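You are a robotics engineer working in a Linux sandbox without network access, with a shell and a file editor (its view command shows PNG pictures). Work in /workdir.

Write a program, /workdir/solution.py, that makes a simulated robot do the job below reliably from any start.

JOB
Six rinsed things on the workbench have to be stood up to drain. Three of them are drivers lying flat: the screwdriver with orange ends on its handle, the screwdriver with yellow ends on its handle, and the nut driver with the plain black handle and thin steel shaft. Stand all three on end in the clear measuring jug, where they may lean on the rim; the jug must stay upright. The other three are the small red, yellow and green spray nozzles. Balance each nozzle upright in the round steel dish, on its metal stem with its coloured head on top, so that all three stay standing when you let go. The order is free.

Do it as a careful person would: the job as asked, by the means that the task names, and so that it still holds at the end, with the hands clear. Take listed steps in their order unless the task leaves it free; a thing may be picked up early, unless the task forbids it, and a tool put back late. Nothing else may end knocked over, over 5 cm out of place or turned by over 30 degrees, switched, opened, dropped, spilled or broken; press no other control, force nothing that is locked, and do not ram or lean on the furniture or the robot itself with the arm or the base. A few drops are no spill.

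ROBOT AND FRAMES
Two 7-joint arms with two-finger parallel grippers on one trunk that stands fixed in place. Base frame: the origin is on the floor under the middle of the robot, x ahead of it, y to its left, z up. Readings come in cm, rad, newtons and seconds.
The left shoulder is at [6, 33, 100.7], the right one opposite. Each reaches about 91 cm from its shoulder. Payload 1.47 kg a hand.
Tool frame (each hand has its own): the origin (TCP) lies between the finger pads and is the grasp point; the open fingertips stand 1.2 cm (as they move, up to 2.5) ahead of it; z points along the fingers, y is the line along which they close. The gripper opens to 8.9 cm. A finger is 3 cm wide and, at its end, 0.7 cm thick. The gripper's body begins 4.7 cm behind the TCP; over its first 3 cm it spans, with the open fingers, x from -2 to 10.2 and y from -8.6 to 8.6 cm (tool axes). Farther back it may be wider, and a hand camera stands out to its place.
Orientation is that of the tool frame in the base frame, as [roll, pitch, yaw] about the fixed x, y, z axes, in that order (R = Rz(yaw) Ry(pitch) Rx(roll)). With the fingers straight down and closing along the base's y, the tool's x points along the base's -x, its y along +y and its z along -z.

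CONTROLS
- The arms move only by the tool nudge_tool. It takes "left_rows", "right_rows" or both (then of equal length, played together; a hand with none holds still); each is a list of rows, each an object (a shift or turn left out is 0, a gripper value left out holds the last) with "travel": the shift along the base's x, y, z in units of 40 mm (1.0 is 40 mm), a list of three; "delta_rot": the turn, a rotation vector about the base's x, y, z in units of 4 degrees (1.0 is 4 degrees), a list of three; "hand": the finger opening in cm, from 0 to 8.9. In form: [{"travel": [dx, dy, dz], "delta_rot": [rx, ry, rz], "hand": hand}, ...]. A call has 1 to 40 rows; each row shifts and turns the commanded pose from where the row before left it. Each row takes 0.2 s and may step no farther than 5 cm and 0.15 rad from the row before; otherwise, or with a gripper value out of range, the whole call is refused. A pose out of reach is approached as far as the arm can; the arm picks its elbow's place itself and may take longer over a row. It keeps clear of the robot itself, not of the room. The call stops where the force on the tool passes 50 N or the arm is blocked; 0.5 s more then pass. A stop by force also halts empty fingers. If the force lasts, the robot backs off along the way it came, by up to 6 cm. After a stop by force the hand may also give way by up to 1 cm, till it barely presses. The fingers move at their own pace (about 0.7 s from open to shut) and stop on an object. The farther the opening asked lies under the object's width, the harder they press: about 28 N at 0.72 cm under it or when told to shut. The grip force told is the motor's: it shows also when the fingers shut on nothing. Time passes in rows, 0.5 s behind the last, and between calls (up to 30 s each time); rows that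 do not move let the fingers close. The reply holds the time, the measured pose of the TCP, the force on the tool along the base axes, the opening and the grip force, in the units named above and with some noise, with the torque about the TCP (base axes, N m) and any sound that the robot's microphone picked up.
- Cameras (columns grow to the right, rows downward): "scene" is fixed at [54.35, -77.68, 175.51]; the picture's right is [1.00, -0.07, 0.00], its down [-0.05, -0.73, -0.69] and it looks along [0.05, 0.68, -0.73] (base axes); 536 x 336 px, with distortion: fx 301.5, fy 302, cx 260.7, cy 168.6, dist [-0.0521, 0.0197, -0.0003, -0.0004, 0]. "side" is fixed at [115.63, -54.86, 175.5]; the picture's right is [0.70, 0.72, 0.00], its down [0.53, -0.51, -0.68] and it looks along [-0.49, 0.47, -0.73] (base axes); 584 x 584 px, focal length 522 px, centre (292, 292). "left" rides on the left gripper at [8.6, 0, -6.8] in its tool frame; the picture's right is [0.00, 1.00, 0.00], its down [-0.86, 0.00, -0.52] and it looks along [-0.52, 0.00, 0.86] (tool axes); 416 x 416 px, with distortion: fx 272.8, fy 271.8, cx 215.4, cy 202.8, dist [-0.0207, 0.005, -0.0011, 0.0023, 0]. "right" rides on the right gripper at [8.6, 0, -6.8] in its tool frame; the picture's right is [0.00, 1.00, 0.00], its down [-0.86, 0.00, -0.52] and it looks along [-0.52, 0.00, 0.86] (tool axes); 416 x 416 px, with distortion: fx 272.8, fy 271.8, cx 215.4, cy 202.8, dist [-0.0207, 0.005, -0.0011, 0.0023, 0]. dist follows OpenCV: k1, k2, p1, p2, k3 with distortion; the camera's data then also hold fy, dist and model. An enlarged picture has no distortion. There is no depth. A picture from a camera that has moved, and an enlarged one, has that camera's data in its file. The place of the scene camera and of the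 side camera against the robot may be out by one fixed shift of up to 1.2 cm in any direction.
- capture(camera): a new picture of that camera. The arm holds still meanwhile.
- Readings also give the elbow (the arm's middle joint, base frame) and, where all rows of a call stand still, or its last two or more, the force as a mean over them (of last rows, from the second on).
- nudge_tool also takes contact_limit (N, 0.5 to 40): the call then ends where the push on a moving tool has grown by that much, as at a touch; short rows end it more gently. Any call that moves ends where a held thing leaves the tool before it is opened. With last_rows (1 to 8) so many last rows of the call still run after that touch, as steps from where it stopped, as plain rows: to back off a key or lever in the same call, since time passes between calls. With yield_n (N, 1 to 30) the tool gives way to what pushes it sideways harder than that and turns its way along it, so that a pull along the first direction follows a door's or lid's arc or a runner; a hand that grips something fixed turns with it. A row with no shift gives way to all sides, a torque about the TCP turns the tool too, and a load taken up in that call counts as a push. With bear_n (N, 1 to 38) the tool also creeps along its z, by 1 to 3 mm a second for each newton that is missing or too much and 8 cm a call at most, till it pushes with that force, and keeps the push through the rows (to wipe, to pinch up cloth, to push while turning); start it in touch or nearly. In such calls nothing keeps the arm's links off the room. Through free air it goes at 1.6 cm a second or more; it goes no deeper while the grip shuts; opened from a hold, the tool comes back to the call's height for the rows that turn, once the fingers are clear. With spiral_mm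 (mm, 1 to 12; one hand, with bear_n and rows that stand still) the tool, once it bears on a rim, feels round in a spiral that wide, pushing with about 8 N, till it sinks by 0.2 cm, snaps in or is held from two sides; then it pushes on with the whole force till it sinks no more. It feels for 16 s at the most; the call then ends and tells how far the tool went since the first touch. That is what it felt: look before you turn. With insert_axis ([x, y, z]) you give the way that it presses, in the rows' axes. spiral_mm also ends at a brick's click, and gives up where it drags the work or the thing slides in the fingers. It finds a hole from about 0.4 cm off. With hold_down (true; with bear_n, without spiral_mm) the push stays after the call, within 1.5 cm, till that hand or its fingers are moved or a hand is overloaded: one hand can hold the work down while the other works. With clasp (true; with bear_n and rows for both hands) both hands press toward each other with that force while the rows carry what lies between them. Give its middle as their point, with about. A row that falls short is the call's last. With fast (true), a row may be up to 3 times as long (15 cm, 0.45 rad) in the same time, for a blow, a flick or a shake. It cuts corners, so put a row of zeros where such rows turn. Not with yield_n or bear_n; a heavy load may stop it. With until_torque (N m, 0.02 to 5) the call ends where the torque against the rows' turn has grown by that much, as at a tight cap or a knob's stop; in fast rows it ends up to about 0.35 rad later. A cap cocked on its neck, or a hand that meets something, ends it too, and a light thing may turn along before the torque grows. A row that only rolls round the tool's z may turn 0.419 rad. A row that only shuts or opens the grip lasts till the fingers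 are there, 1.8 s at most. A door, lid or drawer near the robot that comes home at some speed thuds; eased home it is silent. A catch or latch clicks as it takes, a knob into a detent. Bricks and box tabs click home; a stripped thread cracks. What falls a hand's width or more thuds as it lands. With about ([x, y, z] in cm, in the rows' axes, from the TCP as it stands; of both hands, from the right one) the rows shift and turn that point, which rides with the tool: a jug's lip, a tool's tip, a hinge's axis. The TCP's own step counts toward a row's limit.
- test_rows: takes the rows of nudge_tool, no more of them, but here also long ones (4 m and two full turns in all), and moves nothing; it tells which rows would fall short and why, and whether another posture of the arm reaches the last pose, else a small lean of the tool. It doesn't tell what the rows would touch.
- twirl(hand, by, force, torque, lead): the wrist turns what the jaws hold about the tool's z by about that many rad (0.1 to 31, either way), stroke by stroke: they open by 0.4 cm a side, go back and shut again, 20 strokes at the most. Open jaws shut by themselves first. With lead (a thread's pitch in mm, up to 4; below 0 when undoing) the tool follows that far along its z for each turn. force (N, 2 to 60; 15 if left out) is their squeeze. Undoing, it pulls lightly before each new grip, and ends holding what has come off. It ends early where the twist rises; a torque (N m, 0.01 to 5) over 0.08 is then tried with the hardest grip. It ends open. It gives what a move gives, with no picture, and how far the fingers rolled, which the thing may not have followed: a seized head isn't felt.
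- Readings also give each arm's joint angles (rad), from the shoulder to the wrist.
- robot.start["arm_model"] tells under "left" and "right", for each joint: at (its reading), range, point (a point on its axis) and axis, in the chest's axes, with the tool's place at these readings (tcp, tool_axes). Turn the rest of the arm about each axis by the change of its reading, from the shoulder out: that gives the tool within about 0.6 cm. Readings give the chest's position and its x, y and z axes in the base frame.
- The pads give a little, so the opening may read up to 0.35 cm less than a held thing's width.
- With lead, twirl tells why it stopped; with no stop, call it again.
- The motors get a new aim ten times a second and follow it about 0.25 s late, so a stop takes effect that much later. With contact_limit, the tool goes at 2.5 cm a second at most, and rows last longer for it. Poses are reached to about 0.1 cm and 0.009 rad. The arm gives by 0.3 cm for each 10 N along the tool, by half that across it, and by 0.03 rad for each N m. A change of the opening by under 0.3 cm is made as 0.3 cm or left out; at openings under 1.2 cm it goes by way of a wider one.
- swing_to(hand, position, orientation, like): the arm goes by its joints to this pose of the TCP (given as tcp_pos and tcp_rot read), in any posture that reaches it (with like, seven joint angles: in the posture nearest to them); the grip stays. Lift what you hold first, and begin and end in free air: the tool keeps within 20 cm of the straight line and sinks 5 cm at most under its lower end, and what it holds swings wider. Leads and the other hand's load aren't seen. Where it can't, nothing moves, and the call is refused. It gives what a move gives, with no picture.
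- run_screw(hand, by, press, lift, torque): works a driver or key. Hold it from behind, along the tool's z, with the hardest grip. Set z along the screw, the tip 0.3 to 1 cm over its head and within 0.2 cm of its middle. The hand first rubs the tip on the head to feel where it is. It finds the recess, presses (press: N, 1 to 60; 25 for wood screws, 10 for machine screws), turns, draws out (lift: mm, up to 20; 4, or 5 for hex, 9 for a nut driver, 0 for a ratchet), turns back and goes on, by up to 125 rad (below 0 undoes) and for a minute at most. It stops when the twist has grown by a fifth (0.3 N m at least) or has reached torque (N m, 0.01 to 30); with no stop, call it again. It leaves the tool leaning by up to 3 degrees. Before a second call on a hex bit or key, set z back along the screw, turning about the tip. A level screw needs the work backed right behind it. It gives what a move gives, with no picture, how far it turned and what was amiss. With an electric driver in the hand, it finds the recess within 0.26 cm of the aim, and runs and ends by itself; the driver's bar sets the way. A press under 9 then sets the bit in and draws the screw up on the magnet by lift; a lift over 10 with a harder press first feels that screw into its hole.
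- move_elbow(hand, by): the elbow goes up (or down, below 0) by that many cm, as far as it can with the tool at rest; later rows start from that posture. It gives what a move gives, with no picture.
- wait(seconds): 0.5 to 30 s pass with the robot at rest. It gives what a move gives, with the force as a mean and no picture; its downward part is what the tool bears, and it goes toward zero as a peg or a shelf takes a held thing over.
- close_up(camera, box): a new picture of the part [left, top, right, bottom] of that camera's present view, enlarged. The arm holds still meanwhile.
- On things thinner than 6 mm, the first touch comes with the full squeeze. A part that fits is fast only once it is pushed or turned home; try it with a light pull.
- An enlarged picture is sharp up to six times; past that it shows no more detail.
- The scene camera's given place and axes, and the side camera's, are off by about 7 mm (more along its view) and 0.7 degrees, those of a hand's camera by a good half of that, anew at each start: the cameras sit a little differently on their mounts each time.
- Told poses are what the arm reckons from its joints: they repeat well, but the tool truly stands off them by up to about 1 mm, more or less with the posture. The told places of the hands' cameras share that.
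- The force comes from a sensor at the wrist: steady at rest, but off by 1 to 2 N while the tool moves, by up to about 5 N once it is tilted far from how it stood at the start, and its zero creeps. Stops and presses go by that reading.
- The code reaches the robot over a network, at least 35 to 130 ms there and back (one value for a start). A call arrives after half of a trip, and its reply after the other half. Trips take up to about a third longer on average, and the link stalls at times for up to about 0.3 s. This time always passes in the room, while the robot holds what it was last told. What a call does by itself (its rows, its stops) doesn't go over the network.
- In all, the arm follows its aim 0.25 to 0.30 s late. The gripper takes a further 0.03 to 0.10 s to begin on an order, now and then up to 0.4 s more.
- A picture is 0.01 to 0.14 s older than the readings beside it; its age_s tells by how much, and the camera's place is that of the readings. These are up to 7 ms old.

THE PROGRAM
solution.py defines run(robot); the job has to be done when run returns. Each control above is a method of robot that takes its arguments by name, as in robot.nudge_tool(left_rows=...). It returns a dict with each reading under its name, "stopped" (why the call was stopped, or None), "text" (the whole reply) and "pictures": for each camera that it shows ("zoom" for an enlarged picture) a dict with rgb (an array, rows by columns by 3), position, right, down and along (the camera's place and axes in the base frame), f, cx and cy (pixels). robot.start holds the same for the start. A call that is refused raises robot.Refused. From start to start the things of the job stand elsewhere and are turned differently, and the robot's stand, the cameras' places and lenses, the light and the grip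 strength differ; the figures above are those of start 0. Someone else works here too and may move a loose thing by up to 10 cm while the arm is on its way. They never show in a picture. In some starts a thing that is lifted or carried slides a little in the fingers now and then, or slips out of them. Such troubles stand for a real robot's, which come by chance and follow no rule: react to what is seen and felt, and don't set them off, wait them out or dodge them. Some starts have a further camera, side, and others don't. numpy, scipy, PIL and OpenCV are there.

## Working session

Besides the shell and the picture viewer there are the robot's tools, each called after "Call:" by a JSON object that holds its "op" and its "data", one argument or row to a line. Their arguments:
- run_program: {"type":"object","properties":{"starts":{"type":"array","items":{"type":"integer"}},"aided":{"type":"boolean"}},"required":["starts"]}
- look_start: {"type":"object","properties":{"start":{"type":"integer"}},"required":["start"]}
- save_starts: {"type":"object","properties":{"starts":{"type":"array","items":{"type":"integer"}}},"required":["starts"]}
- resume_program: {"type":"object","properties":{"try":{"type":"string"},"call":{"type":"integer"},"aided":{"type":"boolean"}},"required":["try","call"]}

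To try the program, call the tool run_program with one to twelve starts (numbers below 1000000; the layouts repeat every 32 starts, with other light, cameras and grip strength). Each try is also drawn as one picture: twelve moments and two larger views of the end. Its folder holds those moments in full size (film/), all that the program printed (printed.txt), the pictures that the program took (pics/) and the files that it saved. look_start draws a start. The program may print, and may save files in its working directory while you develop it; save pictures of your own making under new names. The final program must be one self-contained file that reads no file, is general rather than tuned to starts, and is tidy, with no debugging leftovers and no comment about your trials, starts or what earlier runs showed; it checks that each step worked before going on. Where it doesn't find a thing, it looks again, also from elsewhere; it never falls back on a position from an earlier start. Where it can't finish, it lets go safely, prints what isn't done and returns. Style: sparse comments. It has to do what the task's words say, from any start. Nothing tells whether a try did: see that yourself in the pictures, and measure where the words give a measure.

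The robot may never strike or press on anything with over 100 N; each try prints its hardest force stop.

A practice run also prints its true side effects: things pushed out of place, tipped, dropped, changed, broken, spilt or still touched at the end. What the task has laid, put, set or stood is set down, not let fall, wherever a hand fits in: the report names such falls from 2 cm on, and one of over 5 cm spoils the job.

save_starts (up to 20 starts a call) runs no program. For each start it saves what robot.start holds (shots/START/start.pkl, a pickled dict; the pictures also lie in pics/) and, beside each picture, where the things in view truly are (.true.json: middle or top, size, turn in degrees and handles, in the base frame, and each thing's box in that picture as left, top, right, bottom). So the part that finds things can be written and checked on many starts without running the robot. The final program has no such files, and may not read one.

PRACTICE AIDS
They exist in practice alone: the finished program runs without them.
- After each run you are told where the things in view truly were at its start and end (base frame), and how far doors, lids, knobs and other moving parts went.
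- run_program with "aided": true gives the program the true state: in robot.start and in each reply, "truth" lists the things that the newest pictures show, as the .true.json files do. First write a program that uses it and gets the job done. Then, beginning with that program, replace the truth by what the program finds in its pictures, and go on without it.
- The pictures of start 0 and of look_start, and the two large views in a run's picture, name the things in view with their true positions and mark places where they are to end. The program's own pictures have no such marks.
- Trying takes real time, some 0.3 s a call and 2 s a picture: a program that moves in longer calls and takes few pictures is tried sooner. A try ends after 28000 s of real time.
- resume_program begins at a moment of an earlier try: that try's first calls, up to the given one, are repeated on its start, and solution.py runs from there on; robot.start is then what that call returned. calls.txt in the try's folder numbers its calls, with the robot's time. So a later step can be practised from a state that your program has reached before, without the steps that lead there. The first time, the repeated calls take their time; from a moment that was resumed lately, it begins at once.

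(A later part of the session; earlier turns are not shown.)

```bash
cd /workdir/dev; wc -l *.py; cat build.py; cat kin.py view.py
```

```text
   140 arm.py
    53 base0.py
    13 build.py
    21 data.py
    36 devlog.py
    91 exp1.py
    27 exp2.py
   359 find.py
    13 held.py
   277 job.py
   114 kin.py
     3 ls.py
    10 mont.py
    55 offline.py
    36 ortho.py
   190 plan.py
    13 pv.py
    28 rec.py
    75 scene.py
   259 survey.py
    16 t2.py
    23 t_kin.py
   109 view.py
  1961 total
import re, sys
parts = []
for m in ['kin', 'view', 'find', 'scene', 'arm', 'plan', 'survey', 'job']:
    s = open(f'/workdir/dev/{m}.py').read()
    parts.append((s.split('# ---\n', 1)[1] if m != 'kin' else s).strip('\n'))
src = '\n\n\n'.join(parts) + '\n'
if 'final' in sys.argv:
    src = ''.join(l for l in src.splitlines(True) if not l.rstrip().endswith('# dev'))
else:
    src += '\n\n' + open('/workdir/dev/devlog.py').read()
    for extra in sys.argv[1:]: src += '\n\n' + open(extra).read()
open('/workdir/solution.py', 'w').write(src)
compile(src, 'solution.py', 'exec'); print(len(src.splitlines()), 'lines')
import collections
import itertools

import cv2
import numpy as np
from scipy.spatial.distance import cdist
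from scipy.spatial.transform import Rotation

UP = np.array([0.0, 0.0, 1.0])


def unit(v):
    return v / np.linalg.norm(v, axis=-1, keepdims=True)


def turn(axis, degrees):
    return cv2.Rodrigues(np.asarray(axis, float) * np.radians(degrees))[0]


def rotvec(R):
    return Rotation.from_matrix(R).as_rotvec()


def heading(degrees):
    angle = np.radians(degrees)
    return np.stack([np.cos(angle), np.sin(angle), np.zeros_like(angle)], -1)


def bearing(v):
    return np.degrees(np.arctan2(v[1], v[0]))


def apart(a, b):
    return np.abs((a - b + 180) % 360 - 180)


def level(v):
    return v * [1, 1, 0]


def distance(a, b):
    """How far apart two places are, seen from above."""
    return np.linalg.norm(a[:2] - b[:2])


def align(a, b):
    """The shortest turn that takes direction a to direction b."""
    axis = np.cross(a, b)
    size = np.linalg.norm(axis)
    return turn(axis / size, np.degrees(np.arctan2(size, a @ b))) if size > 1e-6 else np.eye(3)


def tilted(azimuth, tilt):
    """Fingers down, tilted toward azimuth, with the camera on that side."""
    return turn(UP, azimuth) @ turn([0, -1, 0], tilt) @ np.diag([1.0, -1.0, -1.0])


def strain(q):
    """How awkward a posture is: the wrist twisted far or straight, the elbow swung out."""
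    twist = np.interp(abs(q[6]), [2.6, 3.0], [0, 1]) + np.interp(abs(q[4]), [1.7, 2.6], [0, 1.5])
    return twist + np.interp(q[5], [0.0, 0.35], [1, 0]) + abs(q[2])


class Kin:
    def __init__(self, start, name):
        model = start['arm_model'][name]
        chest, axes = np.array(start['chest position']), np.array(start['chest axes'])
        self.at = np.array(model['at'])
        self.low, self.high = np.array(model['range']).T
        self.points = chest + np.array(model['point']) @ axes
        self.axes = unit(np.array(model['axis']) @ axes)
        self.tcp = chest + np.array(model['tcp']) @ axes
        self.tool = Rotation.from_matrix((np.array(model['tool_axes']) @ axes).T).as_matrix()
        self.shoulder = self.points[0]

    def forward(self, q):
        R, t = np.eye(3), np.zeros(3)
        points, axes = np.empty((7, 3)), np.empty((7, 3))
        for i in range(7):
            points[i], axes[i] = R @ self.points[i] + t, R @ self.axes[i]
            step = cv2.Rodrigues(axes[i] * (q[i] - self.at[i]))[0]
            R, t = step @ R, step @ (t - points[i]) + points[i]
        return R @ self.tcp + t, R @ self.tool, points, axes

    def solve(self, p, R, near=None):
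        """Elbow-up joint angles for a tool pose, or None when it is out of comfortable reach."""
        wrist = p - 24.7 * R[:, 2] - self.shoulder
        if np.linalg.norm(wrist) > 72:
            return None
        rest = np.array([np.radians(bearing(wrist)) * np.sign(self.axes[0, 2]), 0.2, 0, 1.5, 0, 0.8, 0])
        weight = 0.01 * np.array([1.5, 0.1, 1.5, 0.1, 1.0, 0.1, 0.1])
        if near is not None:
            return self.descend(p, R, near, near, weight)
        roll = rotvec(self.forward(rest)[1].T @ R)[2] * np.sign(self.axes[6] @ self.tool[:, 2])
        rolls = [roll] if abs(roll) < 2.2 else [-2.6, 2.6]
        found = [self.descend(p, R, np.r_[rest[:6], r], rest, weight) for r in rolls]
        return min((q for q in found if q is not None), default=None,
                   key=lambda q: np.linalg.norm(weight * (q - rest)))

    def descend(self, p, R, q, rest, weight):
        low, high = self.low + 0.2, self.high - 0.2
        low[3], high[3], low[6], high[6] = 0.65, 2.6, low[6] - 0.08, high[6] + 0.08
        for _ in range(60):
            at, now, points, axes = self.forward(q)
            miss = np.r_[(p - at) / 20, rotvec(R @ now.T)]
            over = np.clip(q, low, high) - q
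            J = np.vstack([np.cross(axes, at - points).T / 20, axes.T])
            step = np.linalg.solve(J.T @ J + np.diag(weight ** 2 + (over != 0) * 0.1 + 2e-4),
                                   J.T @ miss + weight ** 2 * (rest - q) + 0.1 * over)
            q = q + step * min(1.0, 0.4 / (np.abs(step).max() + 1e-9))
            if np.abs(step).max() < 2e-3:
                break
        inside = np.all(np.abs(np.clip(q, low, high) - q) < 0.05)
        return q if inside and np.linalg.norm(miss) < 0.01 else None
from kin import *
# ---
LENS = np.array([8.6, 0.0, -6.8])
LENS_AXES = np.array([[0, 1, 0], [-0.8557, 0, -0.5175], [-0.5175, 0, 0.8557]])
HUES = {'red': (-8, 13), 'orange': (19, 13), 'yellow': (52, 17), 'green': (142, 35)}
BENCH_TINT = np.float32([1.02, 1.05, 0.93])
FINGER_EDGES = [[(1.35, 5.23, 0.2), (1.35, 5.23, 0.8)], [(1.35, 5.08, 1.17), (1.35, 4.67, 1.17)],
                [(1.0, 4.42, 1.1), (-1.0, 4.42, 1.1)], [(-1.5, 4.42, 0.5), (-1.5, 4.42, -0.3)]]


def climb(score, start, span, steps=9, rounds=4):
    """Grid search that narrows around its best point; score rates an array of candidates."""
    best, span = np.array(start, float), np.array(span, float)
    for _ in range(rounds):
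        cube = np.stack(np.meshgrid(*[np.linspace(-1, 1, steps)] * len(best)), -1).reshape(-1, len(best))
        values = score(best + span * cube)
        best, span = best + span * cube[values.argmax()], span * 2.5 / (steps - 1)
        steps = min(steps, 7)
    return best, values.max()


def ramp(value, low, high):
    return np.clip((value - low) / (high - low), 0, 1)


def blur(layer, sigma):
    return cv2.GaussianBlur(layer, (0, 0), sigma)


class View:
    """One picture and its camera; mount corrects the camera's place (cm, own axes) and its roll."""

    def __init__(self, picture, mount=(0.0, 0.0, 0.0, 0.0)):
        self.rgb, self.mount = np.asarray(picture['rgb'], np.float32), mount
        told = Rotation.from_matrix([picture['right'], picture['down'], picture['along']]).as_matrix()
        self.eye = np.array(picture['position'], float) + np.array(mount[:3]) @ told
        self.axes = turn(UP, mount[3]) @ told
        self.f = np.array([picture['f'], picture.get('fy', picture['f'])], float)
        self.centre = np.array([picture['cx'], picture['cy']]) - 0.5
        self.dist = np.array(picture.get('dist', np.zeros(5)), float)
        self.grey = blur(self.rgb.mean(-1), 0.6)
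        dark = self.rgb[self.grey <= np.percentile(self.grey, 40)].mean(0) + 1
        self.dark = dark.mean()
        unclipped = 1 - 0.6 * ramp(self.rgb.max(-1, keepdims=True), 200, 255)
        self.even = self.rgb * (BENCH_TINT * self.dark / dark) ** unclipped

    def colour(self, name):
        """How much each pixel looks like that paint, from 0 to 1."""
        hue, vivid, value = np.moveaxis(cv2.cvtColor(self.even, cv2.COLOR_RGB2HSV), -1, 0)
        middle, width = HUES[name.split()[0]]
        off = np.abs((hue - middle + 180) % 360 - 180)
        return (ramp(width - off, -3, 3) * ramp(vivid, 0.1, 0.3) * ramp(vivid * value / self.dark, 0.3, 1.0))

    def sees(self, points):
        """Whether the points lie in the picture, clear of the open fingers."""
        slopes = self.slopes(points)
        pixels, side, low = self.pixels(slopes), np.abs(slopes[..., 0]), slopes[..., 1]
        inside = np.all((pixels >= 1) & (pixels <= np.array(self.grey.shape[::-1]) - 2), -1)
        return inside & (low < 0.62) & ((low < 0.16) | (side < 0.34))

    def rays(self, pixels):
        slopes = cv2.undistortPoints((np.reshape(pixels, (-1, 1, 2)) - self.centre) / self.f, np.eye(3), self.dist)
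        return unit(np.c_[slopes[:, 0], np.ones(len(slopes))] @ self.axes)

    def slopes(self, points):
        local = (points - self.eye) @ self.axes.T
        return local[..., :2] / np.maximum(local[..., 2:], 1e-3)

    def pixels(self, slopes):
        x, y = np.moveaxis(np.clip(slopes, -1.5, 1.5), -1, 0)
        k1, k2, p1, p2, k3 = self.dist
        r2 = x * x + y * y
        gain = 1 + r2 * (k1 + r2 * (k2 + r2 * k3))
        bent = np.stack([x * gain + 2 * p1 * x * y + p2 * (r2 + 2 * x * x),
                         y * gain + p1 * (r2 + 2 * y * y) + 2 * p2 * x * y], -1)
        return (bent * self.f + self.centre).astype(np.float32)

    def read(self, layer, pixels):
        flat = pixels.reshape(-1, 2)
        rows = np.pad(flat, ((0, -len(flat) % 512), (0, 0))).reshape(-1, 512, 2)
        values = cv2.remap(layer, rows, None, cv2.INTER_LINEAR, borderMode=cv2.BORDER_REPLICATE)
        return values.reshape(-1, *layer.shape[2:])[:len(flat)].reshape(*pixels.shape[:-1], *layer.shape[2:])

    def at(self, layer, points):
        return self.read(layer, self.pixels(self.slopes(points)))


def fit_mount(view):
    """The camera's mounting error from the outline of the open fingers, or None on a dark ground."""
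    sides = np.repeat([1, -1], len(FINGER_EDGES))
    points = np.array([np.linspace(a, b, 5) * [1, side, 1] for side in (1, -1) for a, b in FINGER_EDGES])
    points = (points - LENS) @ LENS_AXES.T
    along = unit(np.diff((points[..., :2] / points[..., 2:])[:, ::4], axis=1))
    out = 0.006 * sides[:, None, None] * along[..., ::-1] * [-1, 1]

    def both_sides(mounts, reach=1.0):
        local = points - mounts[:, None, None, :3]
        slopes = local[..., :2] / local[..., 2:]
        slopes = slopes + np.radians(mounts[:, None, None, 3:]) * slopes[..., ::-1] * [-1, 1]
        return [view.read(view.grey, view.pixels(slopes + way * reach * out)) for way in (1, -1)]

    def contrast(mounts):
        outside, inside = both_sides(mounts)
        return ((outside - inside) / (outside + 60)).mean((1, 2))

    shift, _ = climb(lambda c: contrast(np.c_[c, np.zeros(len(c))]), np.zeros(3), [1.1, 1.1, 1.9], 21, 2)
    mount, _ = climb(contrast, np.r_[shift, 0], [0.05, 0.05, 0.15, 0.8], 7)
    outside, inside = both_sides(mount[None], 1.7)
    return mount if (outside > 1.5 * inside).mean() > 0.9 else None
```

```bash
cd /workdir/dev; cat find.py
```

```text
from view import *
# ---
# The washer, and on the left its loose parts, stand this far behind the bench's front edge.
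WASHER_DEPTH, PARTS_DEPTH, PARTS_HEIGHT = 29.0, 25.0, 3.5


class Bench:
    """The top's height and its front edge: inward is the edge's normal, front its distance."""

    def __init__(self, top, facing, front):
        self.top, self.front = top, front
        self.inward, self.across = heading(facing), heading(facing + 90)

    def depth(self, points):
        return points @ self.inward - self.front

    def point(self, depth, across, height=0.0):
        return (np.multiply.outer(self.front + np.asarray(depth), self.inward)
                + np.multiply.outer(across, self.across) + (self.top + height) * UP)


def fit_edge(views, top):
    """The line nearest the robot where the bright floor meets the dark top."""
    along = np.arange(-70, 70.1, 3.5)[:, None]

    def step(lines, gaps):
        inward, total = heading(lines[:, :1]), 0
        points = inward * lines[:, 1, None, None] + heading(lines[:, :1] + 90) * along + top * UP
        for view in views:
            ratios = [view.at(view.grey, points - gap * inward) / (view.at(view.grey, points + gap * inward) + 5)
                      for gap in gaps]
            total += (ramp(np.min(ratios, 0), 1.1, 2.6) * view.sees(points)).sum(1)
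        return total

    lines = np.stack(np.meshgrid(np.arange(-90, 90.1, 1.5), np.arange(25, 90.1, 1.0)), -1).reshape(-1, 2)
    line = lines[step(lines, (1.5, 4.0)).argmax()]
    line, support = climb(lambda c: step(c, (0.3, 1.0)), line, [2.5, 2.5], 21, 3)
    return Bench(top, *line) if support > 5 else None


def fit_top(first, second, bench, reach):
    """The height at which the top's grain matches in two views."""
    depth, across = np.meshgrid(np.arange(-1, 23, 0.15), np.arange(-90, 90, 0.15), indexing='ij')
    plane = bench.point(depth, across)
    plane = plane[:, (first.sees(plane) & second.sees(plane)).mean(0) > 0.5]
    if plane.shape[1] < 60:
        return None

    def grain(view, rise):
        flat = np.log(view.at(view.grey, plane + rise * UP) + 5)
        fine = blur(flat, 1.0) - blur(flat, 4.0)
        return fine / np.sqrt(blur(fine * fine, 6.0) + 1e-5) * (blur(flat, 4.0) < np.log(2.2 * view.dark + 5))

    def match(rises):
        return np.array([np.mean(grain(first, rise) * grain(second, rise)) for rise in rises[:, 0]])

    rise, quality = climb(match, [0.0], [reach], int(8 * reach) + 1, 3)
    return bench.top + rise[0], quality


def placed(poses, shape, height):
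    """The (along, across) points of a shape for each pose (x, y, yaw), at one height."""
    shape = np.asarray(shape, float)
    along, across = heading(poses[:, 2:3]), heading(poses[:, 2:3] + 90)
    origin = np.c_[poses[:, :2], np.full(len(poses), height)][:, None]
    return origin + along * shape[:, :1] + across * shape[:, 1:]


def grid(along, across):
    return np.array([(a, b) for a in along for b in across], float)


def spots(view, bench, height, step, deepest=25):
    """Places over the bench's front strip that the view shows."""
    middle = view.eye @ bench.across
    points = bench.point(*np.meshgrid(np.arange(0, deepest, step), middle + np.arange(-45, 45, step)), height)
    return points[view.sees(points)]


JUG_HEIGHT, JUG_RADIUS, JUG_FLOOR = 14.5, 5.85, 0.85
DISH_HEIGHT, DISH_RADIUS, DISH_FLOOR = 4.2, 7.5, 1.4


def jug_rim(angles):
    """The rim's radius by the angle from the handle; the spout lies opposite."""
    return JUG_RADIUS + 1.2 * np.exp(-np.abs((angles % 360 - 180) / 19) ** 1.6)


def find_jug(view, bench, near=None):
    """The jug's axis and the bearing of its handle as (x, y, yaw), near a pose if given, and how well it fits."""
    height = bench.top + JUG_HEIGHT

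    def stands_out(middle, *sides):
        # Clear plastic looks lighter than the bench and darker than the floor.
        low, high = np.minimum(*sides), np.maximum(*sides)
        return np.where(low > 3 * view.dark, low - middle, middle - high) / (0.15 * view.dark + 0.05 * middle)

    def rim(poses, angles, radii):
        rings = (placed(poses, (radii + off)[:, None] * heading(angles)[:, :2], height) for off in (0, -0.45, 0.45))
        return np.clip(stands_out(*(view.at(view.grey, ring) for ring in rings)), -0.3, 1).mean(1)

    def whole(poses):
        angles = np.arange(0, 360, 6.0)
        inner, outer = (view.at(view.grey, placed(poses, grid([7.2, 7.7, 8.2, 8.7], [-off, off]), height - 1)) + 5
                        for off in (0.6, 1.45))
        edges = np.abs(np.log(inner / outer)).reshape(len(poses), -1, 2).min(2)
        return rim(poses, angles, jug_rim(angles)) + 0.2 * np.tanh(edges / 0.2).mean(1)

    if near is not None:
        return climb(whole, near, [0.9, 0.9, 8], 11, 3)
    seeds = spots(view, bench, JUG_HEIGHT, 0.25) * [1, 1, 0]
    if not len(seeds):
        return None, 0
    seeds = seeds[np.argsort(-rim(seeds, np.arange(0, 360, 20.0), np.full(18, JUG_RADIUS)))[:40]]
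    poses = (seeds[:, None] + np.arange(0, 360, 6)[:, None] * UP).reshape(-1, 3)
    return climb(whole, poses[whole(poses).argmax()], [0.4, 0.4, 8], 7, 3)


def find_dish(view, bench, near=None):
    """The dish's middle as (x, y), near a place if given, and how well it fits."""
    def score(places, count=48):
        poses, ring = np.c_[places[:, :2], np.zeros(len(places))], heading(np.arange(count) * 360 / count)[:, :2]
        inner, outer = (view.at(view.grey, placed(poses, radius * ring, bench.top + DISH_HEIGHT)) + 5
                        for radius in (DISH_RADIUS - 0.25, DISH_RADIUS + 0.3))
        floor = view.at(view.grey, placed(poses, 4.5 * ring[::4], bench.top + DISH_FLOOR))
        return np.tanh(1.5 * np.abs(np.log(inner / outer))).mean(1) * ramp(floor / view.dark, 1.2, 2.2).mean(1)

    if near is not None:
        return climb(score, near, [0.9, 0.9], 11, 3)
    seeds = spots(view, bench, DISH_HEIGHT, 0.35)
    if not len(seeds):
        return None, 0
    return climb(score, seeds[score(seeds, 24).argmax(), :2], [0.5, 0.5], 9, 3)


# Lengths from the neck to the handle's end and to the tip.
DRIVERS = {'orange screwdriver': (10.35, 10.0), 'yellow screwdriver': (10.7, 10.7), 'nut driver': (10.45, 12.45)}
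NOZZLES = ('red nozzle', 'yellow nozzle', 'green nozzle')
AXIS_HEIGHT = 1.55


def handle_radius(behind_neck):
    return np.interp(behind_neck, [0, 3, 6, 9], [1.3, 1.3, 1.65, 1.7])


def find_drivers(view, bench, kinds, near=None):
    """For each kind, the best fitting lying driver (near a pose, if given) as (neck x, neck y, yaw to the tip), and its score."""
    paint = {kind: blur(view.colour(kind), 0.7) for kind in DRIVERS if kind != 'nut driver'}
    painted = np.maximum(*paint.values())
    smooth = np.log(blur(view.even, 1.2) + 5)
    purple = (smooth[..., 0] + smooth[..., 2]) / 2 - smooth[..., 1]

    def look(layer, poses, along, across, radius=0.0):
        shape = grid(along, across)
        bulge = np.sqrt(np.maximum(radius ** 2 - shape[:, 1:] ** 2, 0))
        points = placed(poses, shape, bench.top + AXIS_HEIGHT) + bulge * UP
        return view.at(layer, points).reshape(len(poses), len(along), -1)

    def steel(poses, along, gap=0.75, full=0.9):
        left, middle, right = np.moveaxis(look(view.grey, poses, along, [-gap, 0, gap]), -1, 0)
        bright = np.maximum(middle - np.maximum(left, right), 0)
        dim = np.maximum(np.minimum(left, right) - middle, 0) / 2
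        on_bench = np.minimum(left, right) < 2.2 * view.dark
        return np.tanh(np.where(on_bench, bright, dim) / (full * view.dark)).mean(1)

    def score(kind, poses):
        butt, tip = DRIVERS[kind]
        shaft = np.linspace(0.2, tip - (2.9 if kind == 'nut driver' else 1.7), 20)
        shaft = (steel(poses, shaft) + steel(poses, shaft + 0.1, full=3.0)) / 1.5
        if kind != 'nut driver':
            colour = paint[kind]
            ends = (look(colour, poses, [-2.2, -1.3, -0.45], [-1.0, 0, 1.0], 1.3).mean((1, 2))
                    + look(colour, poses, [0.7 - butt, 1.4 - butt], [-1.2, 1.2], 1.5).mean((1, 2))) / 2
            around = (look(colour, poses, [2.1 - butt, -5.5, -2.75], [-0.7, 0.7], 1.3).mean((1, 2))
                      + look(colour, poses, [-0.35 - butt, 0.35], [-0.7, 0.7]).mean((1, 2)) / 2
                      + look(colour, poses, [-1.3], [-1.7, 1.7]).mean((1, 2)) / 2)
            return 0.7 * (ends - around) + 0.4 * shaft
        handle = np.linspace(-9.0, -1.0, 9)
        tint = look(purple, poses, handle, [-2.3, -0.7, 0, 0.7, 2.3]) @ [-1 / 2, 1 / 3, 1 / 3, 1 / 3, -1 / 2]
        light = look(view.grey, poses, handle, [-0.7, 0, 0.7], 1.5) / view.dark
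        socket = steel(poses, np.linspace(tip - 2.4, tip - 0.2, 8), 1.1)
        neck = steel(poses, [0.25, 0.6, 1.0], 0.55, 1.5) - steel(poses, [-0.3, -0.8, -1.4, -2.0], 0.55, 1.5)
        beyond = steel(poses, [tip + 0.4, tip + 0.9, tip + 1.5], 1.1, 2.0)
        spot = look(view.grey, poses, [-10.15, -9.5, -8.8], [-0.6, -0.3, 0, 0.3, 0.6], 1.3).min(-1)
        hole = ramp(np.minimum(spot[:, 0], spot[:, 2]) / (spot[:, 1] + 3), 1.0, 2.0)
        return (0.4 * shaft + 0.1 * socket + 0.3 * neck - 0.2 * beyond + 0.2 * hole + 0.3 * np.clip(tint / 0.04, -1, 1).mean(1)
                - ramp(light, 2.6, 3.8).mean((1, 2)) - ramp(steel(poses, handle, 1.1, 2.0), 0.25, 1.25)
                - 2 * look(painted, poses, [-9.5, -2, -1, tip - 1.5, tip + 0.8], [-0.9, 0.9], 1.3).mean((1, 2)))

    def refine(kind, pose):
        def moved(moves):
            yaw = pose[2] + moves[:, 2]
            pivot = pose + (3 + moves[:, :1]) * heading(pose[2]) + moves[:, 1:2] * heading(pose[2] + 90)
            return np.c_[(pivot - 3 * heading(yaw))[:, :2], yaw]

        move, quality = climb(lambda moves: score(kind, moved(moves)), np.zeros(3), [1.6, 0.4, 4], 11, 4)
        return moved(move[None])[0], quality

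    def fan(strength, count):
        best = seeds[np.argsort(-view.at(strength, seeds))[:count]] * [1, 1, 0]
        return (best[:, None] + np.arange(0, 360, 4)[:, None] * UP).reshape(-1, 3)

    def guesses(kind):
        if kind == 'nut driver':
            ridge = cv2.morphologyEx(view.grey, cv2.MORPH_TOPHAT, np.ones((2 * int(view.f[0] / 80) + 1,) * 2))
            poses = fan(ridge / (view.grey - ridge + view.dark), 2500)
            poses = poses[np.argsort(-steel(poses, np.linspace(-2.5, 2.5, 5)))[:5000]]
            return poses - 3.0 * heading(poses[:, 2])
        poses = fan(blur(paint[kind], view.f[0] / 100), 900)
        rough = look(paint[kind], poses, [0, -4.0, -8.2], [-0.9, 0.9], 1.3).mean(2) @ [1, -1, 1]
        poses = poses[np.argsort(-rough)[:3000]]
        return poses + 1.3 * heading(poses[:, 2])

    if near is not None:
        return {kind: refine(kind, near) for kind in kinds}
    seeds = spots(view, bench, AXIS_HEIGHT, 0.25)
    found = {}
    for kind in kinds if len(seeds) else ():
        poses, (butt, tip) = guesses(kind), DRIVERS[kind]
        pose, quality = refine(kind, poses[score(kind, poses).argmax()])
        if view.sees(placed(pose[None], grid([1 - butt, 0, tip - 1], [0]), bench.top + AXIS_HEIGHT)).all():
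            found[kind] = pose, quality
    return found


def changes(first, second):
    """Where two pictures from one place differ, from 0 to 1."""
    ratio = np.log(blur(first.rgb, 0.7) + 0.3 * first.dark) - np.log(blur(second.rgb, 0.7) + 0.3 * first.dark)
    return np.tanh(np.abs(ratio - np.median(ratio, (0, 1))).max(-1) / 0.3).astype(np.float32)


def outline_fit(view, changed, kind, necks, axes):
    """How well drivers at these poses match the changed part of a picture."""
    tip, sides = DRIVERS[kind][1], unit(np.cross(axes, necks - view.eye))

    def mean(along, across=(0,)):
        shape = grid(along, across)
        return view.at(changed, necks[:, None] + shape[:, :1] * axes[:, None] + shape[:, 1:] * sides[:, None]).mean(1)

    shaft, handle = np.linspace(0.6, tip - 0.4, 14), [-0.4, -1.2, -2.0]
    return (0.6 * (mean(shaft) - mean(shaft, [-1.0, 1.0]))
            + 0.25 * (mean(handle, [-0.8, 0.8]) - mean(handle, [-1.9, 1.9]) / 2 - mean([0.5, 1.0], [-0.9, 0.9]) / 2)
            + 0.15 * (mean([tip - 0.9, tip - 0.4]) - mean([tip + 0.4, tip + 0.9])))


def fit_held(views, poses, kind, held):
    """A driver's (neck, axis) in the tool frame, from two pictures between which only the hand moved."""
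    changed, (neck, axis) = changes(*views), held
    grip = neck - axis * neck[0] / axis[0]

    def shifted(moves):
        angle, slide, sink = np.radians(moves[:, :1]), moves[:, 1:2], moves[:, 2:]
        axes = np.cos(angle) * axis + np.sin(angle) * np.cross([0, 1, 0], axis)
        return grip + ((neck - grip) @ axis + slide) * axes + sink * np.cross([0, 1, 0], axes), axes

    def score(moves):
        necks, axes = shifted(moves)
        return np.mean([outline_fit(views[0], changed, kind, p + necks @ R.T, axes @ R.T) for p, R in poses], 0)

    moves = np.array(list(itertools.product(np.arange(-80, 80.1, 1.25), np.arange(-4, 5.1, 1.0), (-0.8, 0, 0.8))))
    move, quality = climb(score, moves[score(moves).argmax()], [4, 1, 0.8], 9, 3)
    necks, axes = shifted(move[None])
    return (necks[0], axes[0]), quality


def leaning(jug, floor, kind, stands):
    """Necks and axes of drivers in the jug, given as (foot x, foot y from its middle, bearing of the rest on the rim)."""
    tip = DRIVERS[kind][1]
    feet = np.c_[jug[:2] + stands[:, :2], np.full(len(stands), floor)]
    room = jug_rim(stands[:, 2:] - jug[2]) - 0.15 - handle_radius(14.4 - tip)
    axes = unit(feet - np.r_[jug[:2], floor + JUG_HEIGHT - JUG_FLOOR] - room * heading(stands[:, 2]))
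    return feet - tip * axes, axes


def find_standing(view, bench, jug, kind):
    """The best fitting (neck, axis) of a driver that stands in the jug, seen from above, and its score."""
    paint = {name: blur(view.colour(name), 0.7) for name in DRIVERS if name != 'nut driver'}
    smooth = np.log(blur(view.even, 1.0) + 5)
    (butt, tip), angles = DRIVERS[kind], np.radians(np.arange(-100, 101, 20))[:, None]

    def score(stands):
        necks, axes = (part[:, None] for part in leaning(jug, bench.top + JUG_FLOOR, kind, stands))
        end = necks - (butt - 1.4) * axes
        side = unit(np.cross(axes, end - view.eye))
        round_end = np.sin(angles) * side + np.cos(angles) * np.cross(side, unit(end - view.eye))
        behind = np.repeat([1.2, 3.0, 4.5, 6.0], 2)[:, None]
        flanks, out = necks - behind * axes, np.resize([1, -1], (8, 1)) * side
        inner, outer = (np.concatenate([end + (1.65 + off) * round_end, flanks + (handle_radius(behind) + off) * out], 1)
                        for off in (-0.3, 0.3))
        step = view.at(smooth, inner) - view.at(smooth, outer)
        edge = np.tanh(np.abs(step).max(-1) / 0.2).mean(1)
        left, middle, right = (view.at(view.grey, necks + np.linspace(tip - 6, tip - 1.2, 7)[:, None] * axes + off * side) + 5
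                               for off in (-0.75, 0, 0.75))
        shaft = np.tanh(np.log(np.minimum(left, right) / middle).clip(0) / 0.25).mean(1)
        if kind in paint:
            colour = view.at(paint[kind], inner) - view.at(paint[kind], outer)
            return 0.25 * edge + 0.1 * shaft + 0.55 * colour[:, :11].mean(1) + 0.15 * colour[:, 11:13].mean(1)
        tint = np.clip(step @ [0.5, -1, 0.5] / 0.04, -1, 1).mean(1)
        body = view.at(view.grey, inner)
        rough = np.abs(np.log(body / np.median(body, 1, keepdims=True))).mean(1)
        return (0.5 * edge + 0.3 * shaft + 0.5 * tint - 0.5 * rough - ramp(body / view.dark, 2.6, 3.8).mean(1)
                - view.at(np.maximum(*paint.values()), inner).mean(1))

    steps = np.arange(-4.5, 4.6, 0.75)
    stands = np.array([stand for stand in itertools.product(steps, steps, range(0, 360, 4)) if np.hypot(*stand[:2]) < 4.6])
    stand, quality = climb(score, stands[score(stands).argmax()], [0.8, 0.8, 6], 7, 3)
    necks, axes = leaning(jug, bench.top + JUG_FLOOR, kind, stand[None])
    return (necks[0], axes[0]), quality


# The height of a nozzle head's middle when the nozzle stands, lies, or rests on its head.
HEAD_HEIGHT, LYING_HEIGHT, UPTURNED_HEIGHT = 2.52, 1.15, 0.5
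HEAD_RADIUS, LYING_SLOPE = 1.1, np.radians(17)


def find_heads(view, colour):
    """Blobs of a nozzle head's colour: the ray to each and the distance its size implies."""
    mask = (blur(view.colour(colour), 0.7) > 0.45).astype(np.uint8)
    glare = cv2.morphologyEx(mask, cv2.MORPH_CLOSE, cv2.getStructuringElement(cv2.MORPH_ELLIPSE, (21, 21)))
    mask = cv2.morphologyEx(mask | glare & (view.grey > 215), cv2.MORPH_CLOSE, np.ones((3, 3)))
    heads = []
    for outline in cv2.findContours(mask, cv2.RETR_EXTERNAL, cv2.CHAIN_APPROX_NONE)[0]:
        hull = cv2.convexHull(outline)
        if cv2.contourArea(hull) < 30 or cv2.contourArea(outline) < 0.5 * cv2.contourArea(hull):
            continue
        rays = view.rays(hull[:, 0].astype(float))
        facing = unit(rays.mean(0))
        frame = unit(np.cross(facing, view.axes[1]))
        frame = np.array([frame, np.cross(facing, frame)])
        flat = np.float32(1000 * (rays @ frame.T) / (rays @ facing)[:, None])
        moments, sides = cv2.moments(flat), sorted(cv2.minAreaRect(flat)[1])
        ray = unit(facing + np.array([moments['m10'], moments['m01']]) / moments['m00'] / 1000 @ frame)
        radius = np.sqrt(moments['m00'] / np.pi) / 1000
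        if sides[1] < 2.2 * sides[0] and view.sees(view.eye + 10 * (ray + 0.9 * radius * np.r_[frame, -frame])).all():
            heads.append((ray, HEAD_RADIUS / radius))
    return heads


def find_stem(views, colour, head):
    """The direction from a lying nozzle's head to the foot of its stem."""
    def sloping(yaws):
        return np.cos(LYING_SLOPE) * heading(yaws[:, :1]) - np.sin(LYING_SLOPE) * UP

    def match(view, paint, axes, weight):
        ray = unit(head - view.eye)
        out = heading(np.arange(0, 360, 7.5)) @ align(UP, ray).T
        along = np.sum(axes * out, -1, keepdims=True)
        outline = head + 0.85 * unit(out - along * axes) + 0.33 * np.tanh(8 * along) * axes + 0.25 * out
        edge = (view.at(paint, outline - 0.15 * out) - view.at(paint, outline + 0.15 * out)).mean(1)
        stem, side = head + np.linspace(1.4, 2.2, 5)[:, None] * axes, unit(np.cross(axes, ray))
        light = np.log([view.at(view.grey, stem + off * side) + 5 for off in (-1.1, 1.1, -0.8, 0.8, -0.35, -0.15, 0, 0.15, 0.35)])
        stands_out = np.abs(light[4:] - light[:2].mean(0)).mean(0) - np.abs(light[2:4] - light[:2]).mean(0)
        return edge + weight * np.tanh(stands_out).mean(1)

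    paints = [blur(view.colour(colour), 0.7) for view in views]
    yaw = [0]
    for span, weight in ((180, 0.5), (15, 0.1)):
        yaw, _ = climb(lambda yaws: sum(match(*seen, sloping(yaws), weight) for seen in zip(views, paints)), yaw, [span], 61, 1)
    return sloping(yaw[None])[0, 0]
```

```bash
cd /workdir/dev; cat scene.py arm.py
```

```text
from find import *
# ---
def finger_reach(opening):
    return np.sqrt(5.5 ** 2 - (opening / 2 - 0.9) ** 2) - 2.99


def hand_balls(opening):
    """Balls (x, y, z, radius) that outline the hand and wrist in the tool frame."""
    tip, half = finger_reach(opening), opening / 2
    profile = [(0, 0), (0.75, 0), (0, 1.2), (1.4, 1.3), (0, 2.5), (1.4, 2.5), (1.4, 3.8)]
    balls = [(x, half + y, tip - back, 0) for x in (-1.5, -0.5, 0.5, 1.5) for y, back in profile]
    balls += [(0, *at, 1.5) for at in np.linspace((half + 0.6, tip - 4.4), (4.3 + 0.34 * opening, -5), 4)]
    balls += [(0, y, z, radius) for z, radius in ((-6.4, 2.4), (-9, 3.0), (-12, 3.5), (-15, 3.9)) for y in (0, 3)]
    balls += [(x, 0, z, 1.9) for x, z in ((9.4, -7.8), (9.2, -9.2), (7, -10.5), (4.5, -12), (-4.2, -9), (-4.2, -11))]
    balls += [(0, 0, -19, 4.5), (0, 0, -24.7, 5.0)]
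    balls = np.array(balls, float)
    return np.r_[balls, balls[balls[:, 1] > 0] * [1, -1, 1, 1]]


def thing_balls(name, origin, axis):
    """Balls that outline a driver from its neck or a nozzle from its head; axis points to the end it stands on."""
    if name in NOZZLES:
        return np.c_[origin + np.array([[0], [1.2], [2.0]]) * axis, [1.2, 0.55, 0.45]]
    butt, tip = DRIVERS[name]
    back, ahead = np.linspace(1.0, butt - 1.4, 7), np.linspace(0.5, tip - 0.4, 14)
    radii = np.r_[handle_radius(back), np.where((name == 'nut driver') & (ahead > 9.5), 0.6, 0.35)]
    return np.c_[origin + np.r_[-back, ahead][:, None] * axis, radii]


def spacing(balls, others):
    gaps = cdist(balls[..., :3].reshape(-1, 3), others[:, :3]) - others[:, 3]
    return (gaps.min(1).reshape(balls.shape[:-1]) - balls[..., 3]).min(-1)


def carried(balls, p, R):
    """Tool-frame balls in the base frame, for one pose or an array of poses."""
    centres = balls[:, :3] @ np.swapaxes(R, -1, -2) + np.asarray(p)[..., None, :]
    return np.concatenate([centres, np.broadcast_to(balls[:, 3:], centres[..., :1].shape)], -1)


class Scene:
    """What is known of the bench; things holds each driver and nozzle as (origin, axis)."""

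    def __init__(self, bench):
        self.bench, self.jug, self.dish, self.things = bench, None, None, {}

    def balls(self, name):
        return thing_balls(name, *self.things[name])

    def ground(self, point):
        inside = self.dish is not None and np.linalg.norm(point[:2] - self.dish) < DISH_RADIUS - 0.5
        return self.bench.top + DISH_FLOOR * inside

    def things_gap(self, balls, skip=()):
        others = [self.balls(name) for name in self.things if name not in skip]
        return spacing(balls, np.concatenate(others)) if others else np.full(balls.shape[:-2], 50.0)

    def gap(self, balls, skip=()):
        """The least clearance of the balls; the flat tops of bench and dish count fourfold."""
        points, radii = balls[..., :3], balls[..., 3]
        height, depth = points[..., 2] - self.bench.top, self.bench.depth(points)
        gaps = [np.maximum(4 * (height - radii), -depth - radii), WASHER_DEPTH - depth - radii,
                np.max([PARTS_DEPTH - depth, height - PARTS_HEIGHT, 5 - points @ self.bench.across], 0) - radii]
        if self.jug is not None and 'jug' not in skip:
            handle = heading(self.jug[2])[:2]
            for offset, radius in ((0, 6.1), (-5.5, 1.8), (7.3, 1.3), (9.0, 1.3)):
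                out = np.linalg.norm(points[..., :2] - self.jug[:2] - offset * handle, axis=-1) - radius
                up = height - JUG_HEIGHT + 0.7 * (offset > 0)
                gaps.append(np.hypot(np.maximum(out, 0), np.maximum(up, 0)) + np.minimum(np.maximum(out, up), 0) - radii)
        if self.dish is not None:
            out = np.linalg.norm(points[..., :2] - self.dish, axis=-1)
            wall = np.abs(out - np.interp(height, [DISH_FLOOR, DISH_HEIGHT], [6.5, 7.2])) - 0.35
            gaps.append(np.hypot(np.maximum(wall, 0), np.maximum(height - DISH_HEIGHT, 0)) - radii)
            gaps.append(np.where(out < 6.5, 4 * (height - DISH_FLOOR - radii), 50))
        return np.minimum(np.min(gaps, 0).min(-1), self.things_gap(balls, skip))
from scene import *
# ---
OPEN = 8.9


class Trouble(Exception):
    """A step did not go as planned."""


class Lost(Trouble):
    """A thing was not found anywhere."""


class Arm(Kin):
    """One arm; load names what it holds, and held is that thing's (origin, axis) in the tool frame."""

    def __init__(self, robot, name, readings):
        super().__init__(robot.start, name)
        self.robot, self.name, self.readings = robot, name, readings
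        self.side = 1 if name == 'left' else -1
        self.mount, self.opening = np.zeros(4), OPEN
        self.load = self.held = None
        self.home = self.solve(np.array([44.0, 37 * self.side, 126]), tilted(0, 45))

    def reading(self, key):
        return np.array(self.readings[f'{self.name}_{key}'], float)

    def pose(self):
        return self.reading('tcp_pos'), Rotation.from_euler('xyz', self.reading('tcp_rot')).as_matrix()

    def call(self, control, **arguments):
        reply = getattr(self.robot, control)(**arguments)
        self.readings.update(reply)
        trace(self, control, arguments, reply)  # dev
        if self.load and self.reading('grip_width') < 0.35:
            self.load, self.opening = None, 0.0
            raise Trouble('it slipped out of the fingers')
        return reply['stopped']

    def rest(self, seconds=0.5):
        self.call('wait', seconds=seconds)

    def look(self):
        self.rest()
        reply = self.robot.capture(camera=self.name)
        keep(self, reply['pictures'][self.name], reply)  # dev
        return View(reply['pictures'][self.name], self.mount)

    def grip(self, opening):
        self.load = None
        self.call('nudge_tool', **{f'{self.name}_rows': [{'hand': float(min(opening, OPEN))}]})
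        self.opening = float(self.reading('grip_width'))

    def follow(self, poses, touch=None):
        """Takes the tool through the poses, a row for each; False if it was stopped."""
        rows = [{'travel': list((b - a) / 4), 'delta_rot': list(np.degrees(rotvec(B @ A.T)) / 4)}
                for (a, A), (b, B) in zip([self.pose(), *poses], poses)]
        limit = {} if touch is None else {'contact_limit': touch}
        return not any(self.call('nudge_tool', **{f'{self.name}_rows': rows[done:done + 40]}, **limit)
                       for done in range(0, len(rows), 40))

    def is_at(self, p, R):
        at, now = self.pose()
        return np.linalg.norm(at - p) < 0.7 and np.linalg.norm(rotvec(R @ now.T)) < 0.06

    def line(self, p, R=None, step=2.0, touch=None):
        """Moves the tool straight; True if it got there without a stop."""
        at, now = self.pose()
        R = now if R is None else R
        spin = rotvec(R @ now.T)
        count = int(max(np.linalg.norm(p - at) / step, np.linalg.norm(spin) / 0.08)) + 1
        poses = [(at + share * (p - at), cv2.Rodrigues(share * spin)[0] @ now) for share in np.arange(1, count + 1) / count]
        return self.follow(poses, touch) and self.is_at(p, R)

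    def swing(self, goal):
        """Takes the tool along the path that a straight move of the joints would give."""
        start = self.reading('joint angles')
        poses = [self.forward(q)[:2] for q in np.linspace(start, goal, 21)]
        pace = max(max(np.linalg.norm(b - a) / 4.3, np.linalg.norm(rotvec(B @ A.T)) / 0.135)
                   for (a, A), (b, B) in zip(poses, poses[1:]))
        shares = np.linspace(0, 1, int(20 * pace * (1.8 if self.load else 1)) + 3)[1:]
        shares = shares ** 2 * (3 - 2 * shares) if self.load else shares
        p, R = poses[-1]
        if not self.follow([self.forward(start + share * (goal - start))[:2] for share in shares]):
            raise Trouble('the arm was stopped on its way')
        note('   off', np.abs(self.reading('joint angles') - goal).max(), goal)  # dev
        if not self.is_at(p, R) or np.abs(self.reading('joint angles') - goal).max() > 2.0:
            note('   SHORT', self.reading('joint angles'), goal, self.readings['text'][:400])  # dev
            try:
                self.call('swing_to', hand=self.name, position=list(p), like=list(goal),
                          orientation=list(Rotation.from_matrix(R).as_euler('xyz')))
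            except self.robot.Refused:
                raise Trouble('the arm could not get there') from None

    def balls(self):
        hand = hand_balls(self.opening)
        return np.r_[hand, thing_balls(self.load, *self.held)] if self.load else hand

    def body(self, q, balls):
        """Those tool-frame balls, and more along the forearm, in the base frame."""
        p, R, points, _ = self.forward(q)
        return np.r_[carried(balls, p, R), np.c_[np.linspace(points[3], points[4], 5), np.full(5, 5.2)]]

    def travel(self, scene, goal, other):
        """Goes to the joint angles by the clearest of a few routes, keeping a load low and over the bench."""
        start, balls, bench = self.reading('joint angles'), self.balls(), scene.bench
        obstacle = other.body(other.reading('joint angles'), other.balls())

        def gaps(bodies):
            return np.minimum(scene.gap(bodies), spacing(bodies, obstacle) - 3)

        def rate(a, b):
            bodies = np.array([self.body(q, balls) for q in np.linspace(a, b, int(np.abs(b - a).max() / 0.06) + 2)])
            room, fingers = gaps(bodies), bodies[:, 0, :3]
            cost = 0.3 + np.abs(b - a).max() + np.sum(ramp(room, 5, -5) ** 2) + 100 * (room.min() < least)
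            risk = 0.2 * ramp(bench.depth(fingers), 7, -3) + 0.05 * ramp(fingers[:, 2] - bench.top, 10, 60)
            return cost + risk.sum() * bool(self.load)

        def beside(q):
            p, R = self.forward(q)[:2]
            inward = np.clip(12 - bench.depth(p), -6, 6 * bool(self.load)) * bench.inward
            shifts = [rise * UP + pull * inward for rise in (6, 13, 22) for pull in (0, 1)]
            shifts += [rise * UP + inward + way * bench.across for rise in (2, 12) for way in (13, -13)]
            options = [self.solve(p + shift, R, q) for shift in shifts]
            return [option for option in options if option is not None]

        least = min(1.0, gaps(np.array([self.body(q, balls) for q in (start, goal)])).min() - 0.3)
        best = rate(start, goal), [goal]
        if best[0] > 0.8 + np.abs(goal - start).max():
            outs = [(0, [])] + [(rate(start, q), [q]) for q in beside(start) + [self.home]]
            ins = [(0, [])] + [(rate(q, goal), [q]) for q in beside(goal)]
            for (first, out), (last, into) in itertools.product(outs, ins):
                a, b = (out or [start])[0], (into or [goal])[0]
                if first + last + np.abs(b - a).max() < best[0]:
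                    best = min(best, (first + last + rate(a, b), out + into + [goal]), key=lambda route: route[0])
        note('route', len(best[1]), round(best[0], 1))  # dev
        if best[0] >= 100:
            raise Trouble('there is no clear way')
        for q in best[1]:
            self.swing(q)
```

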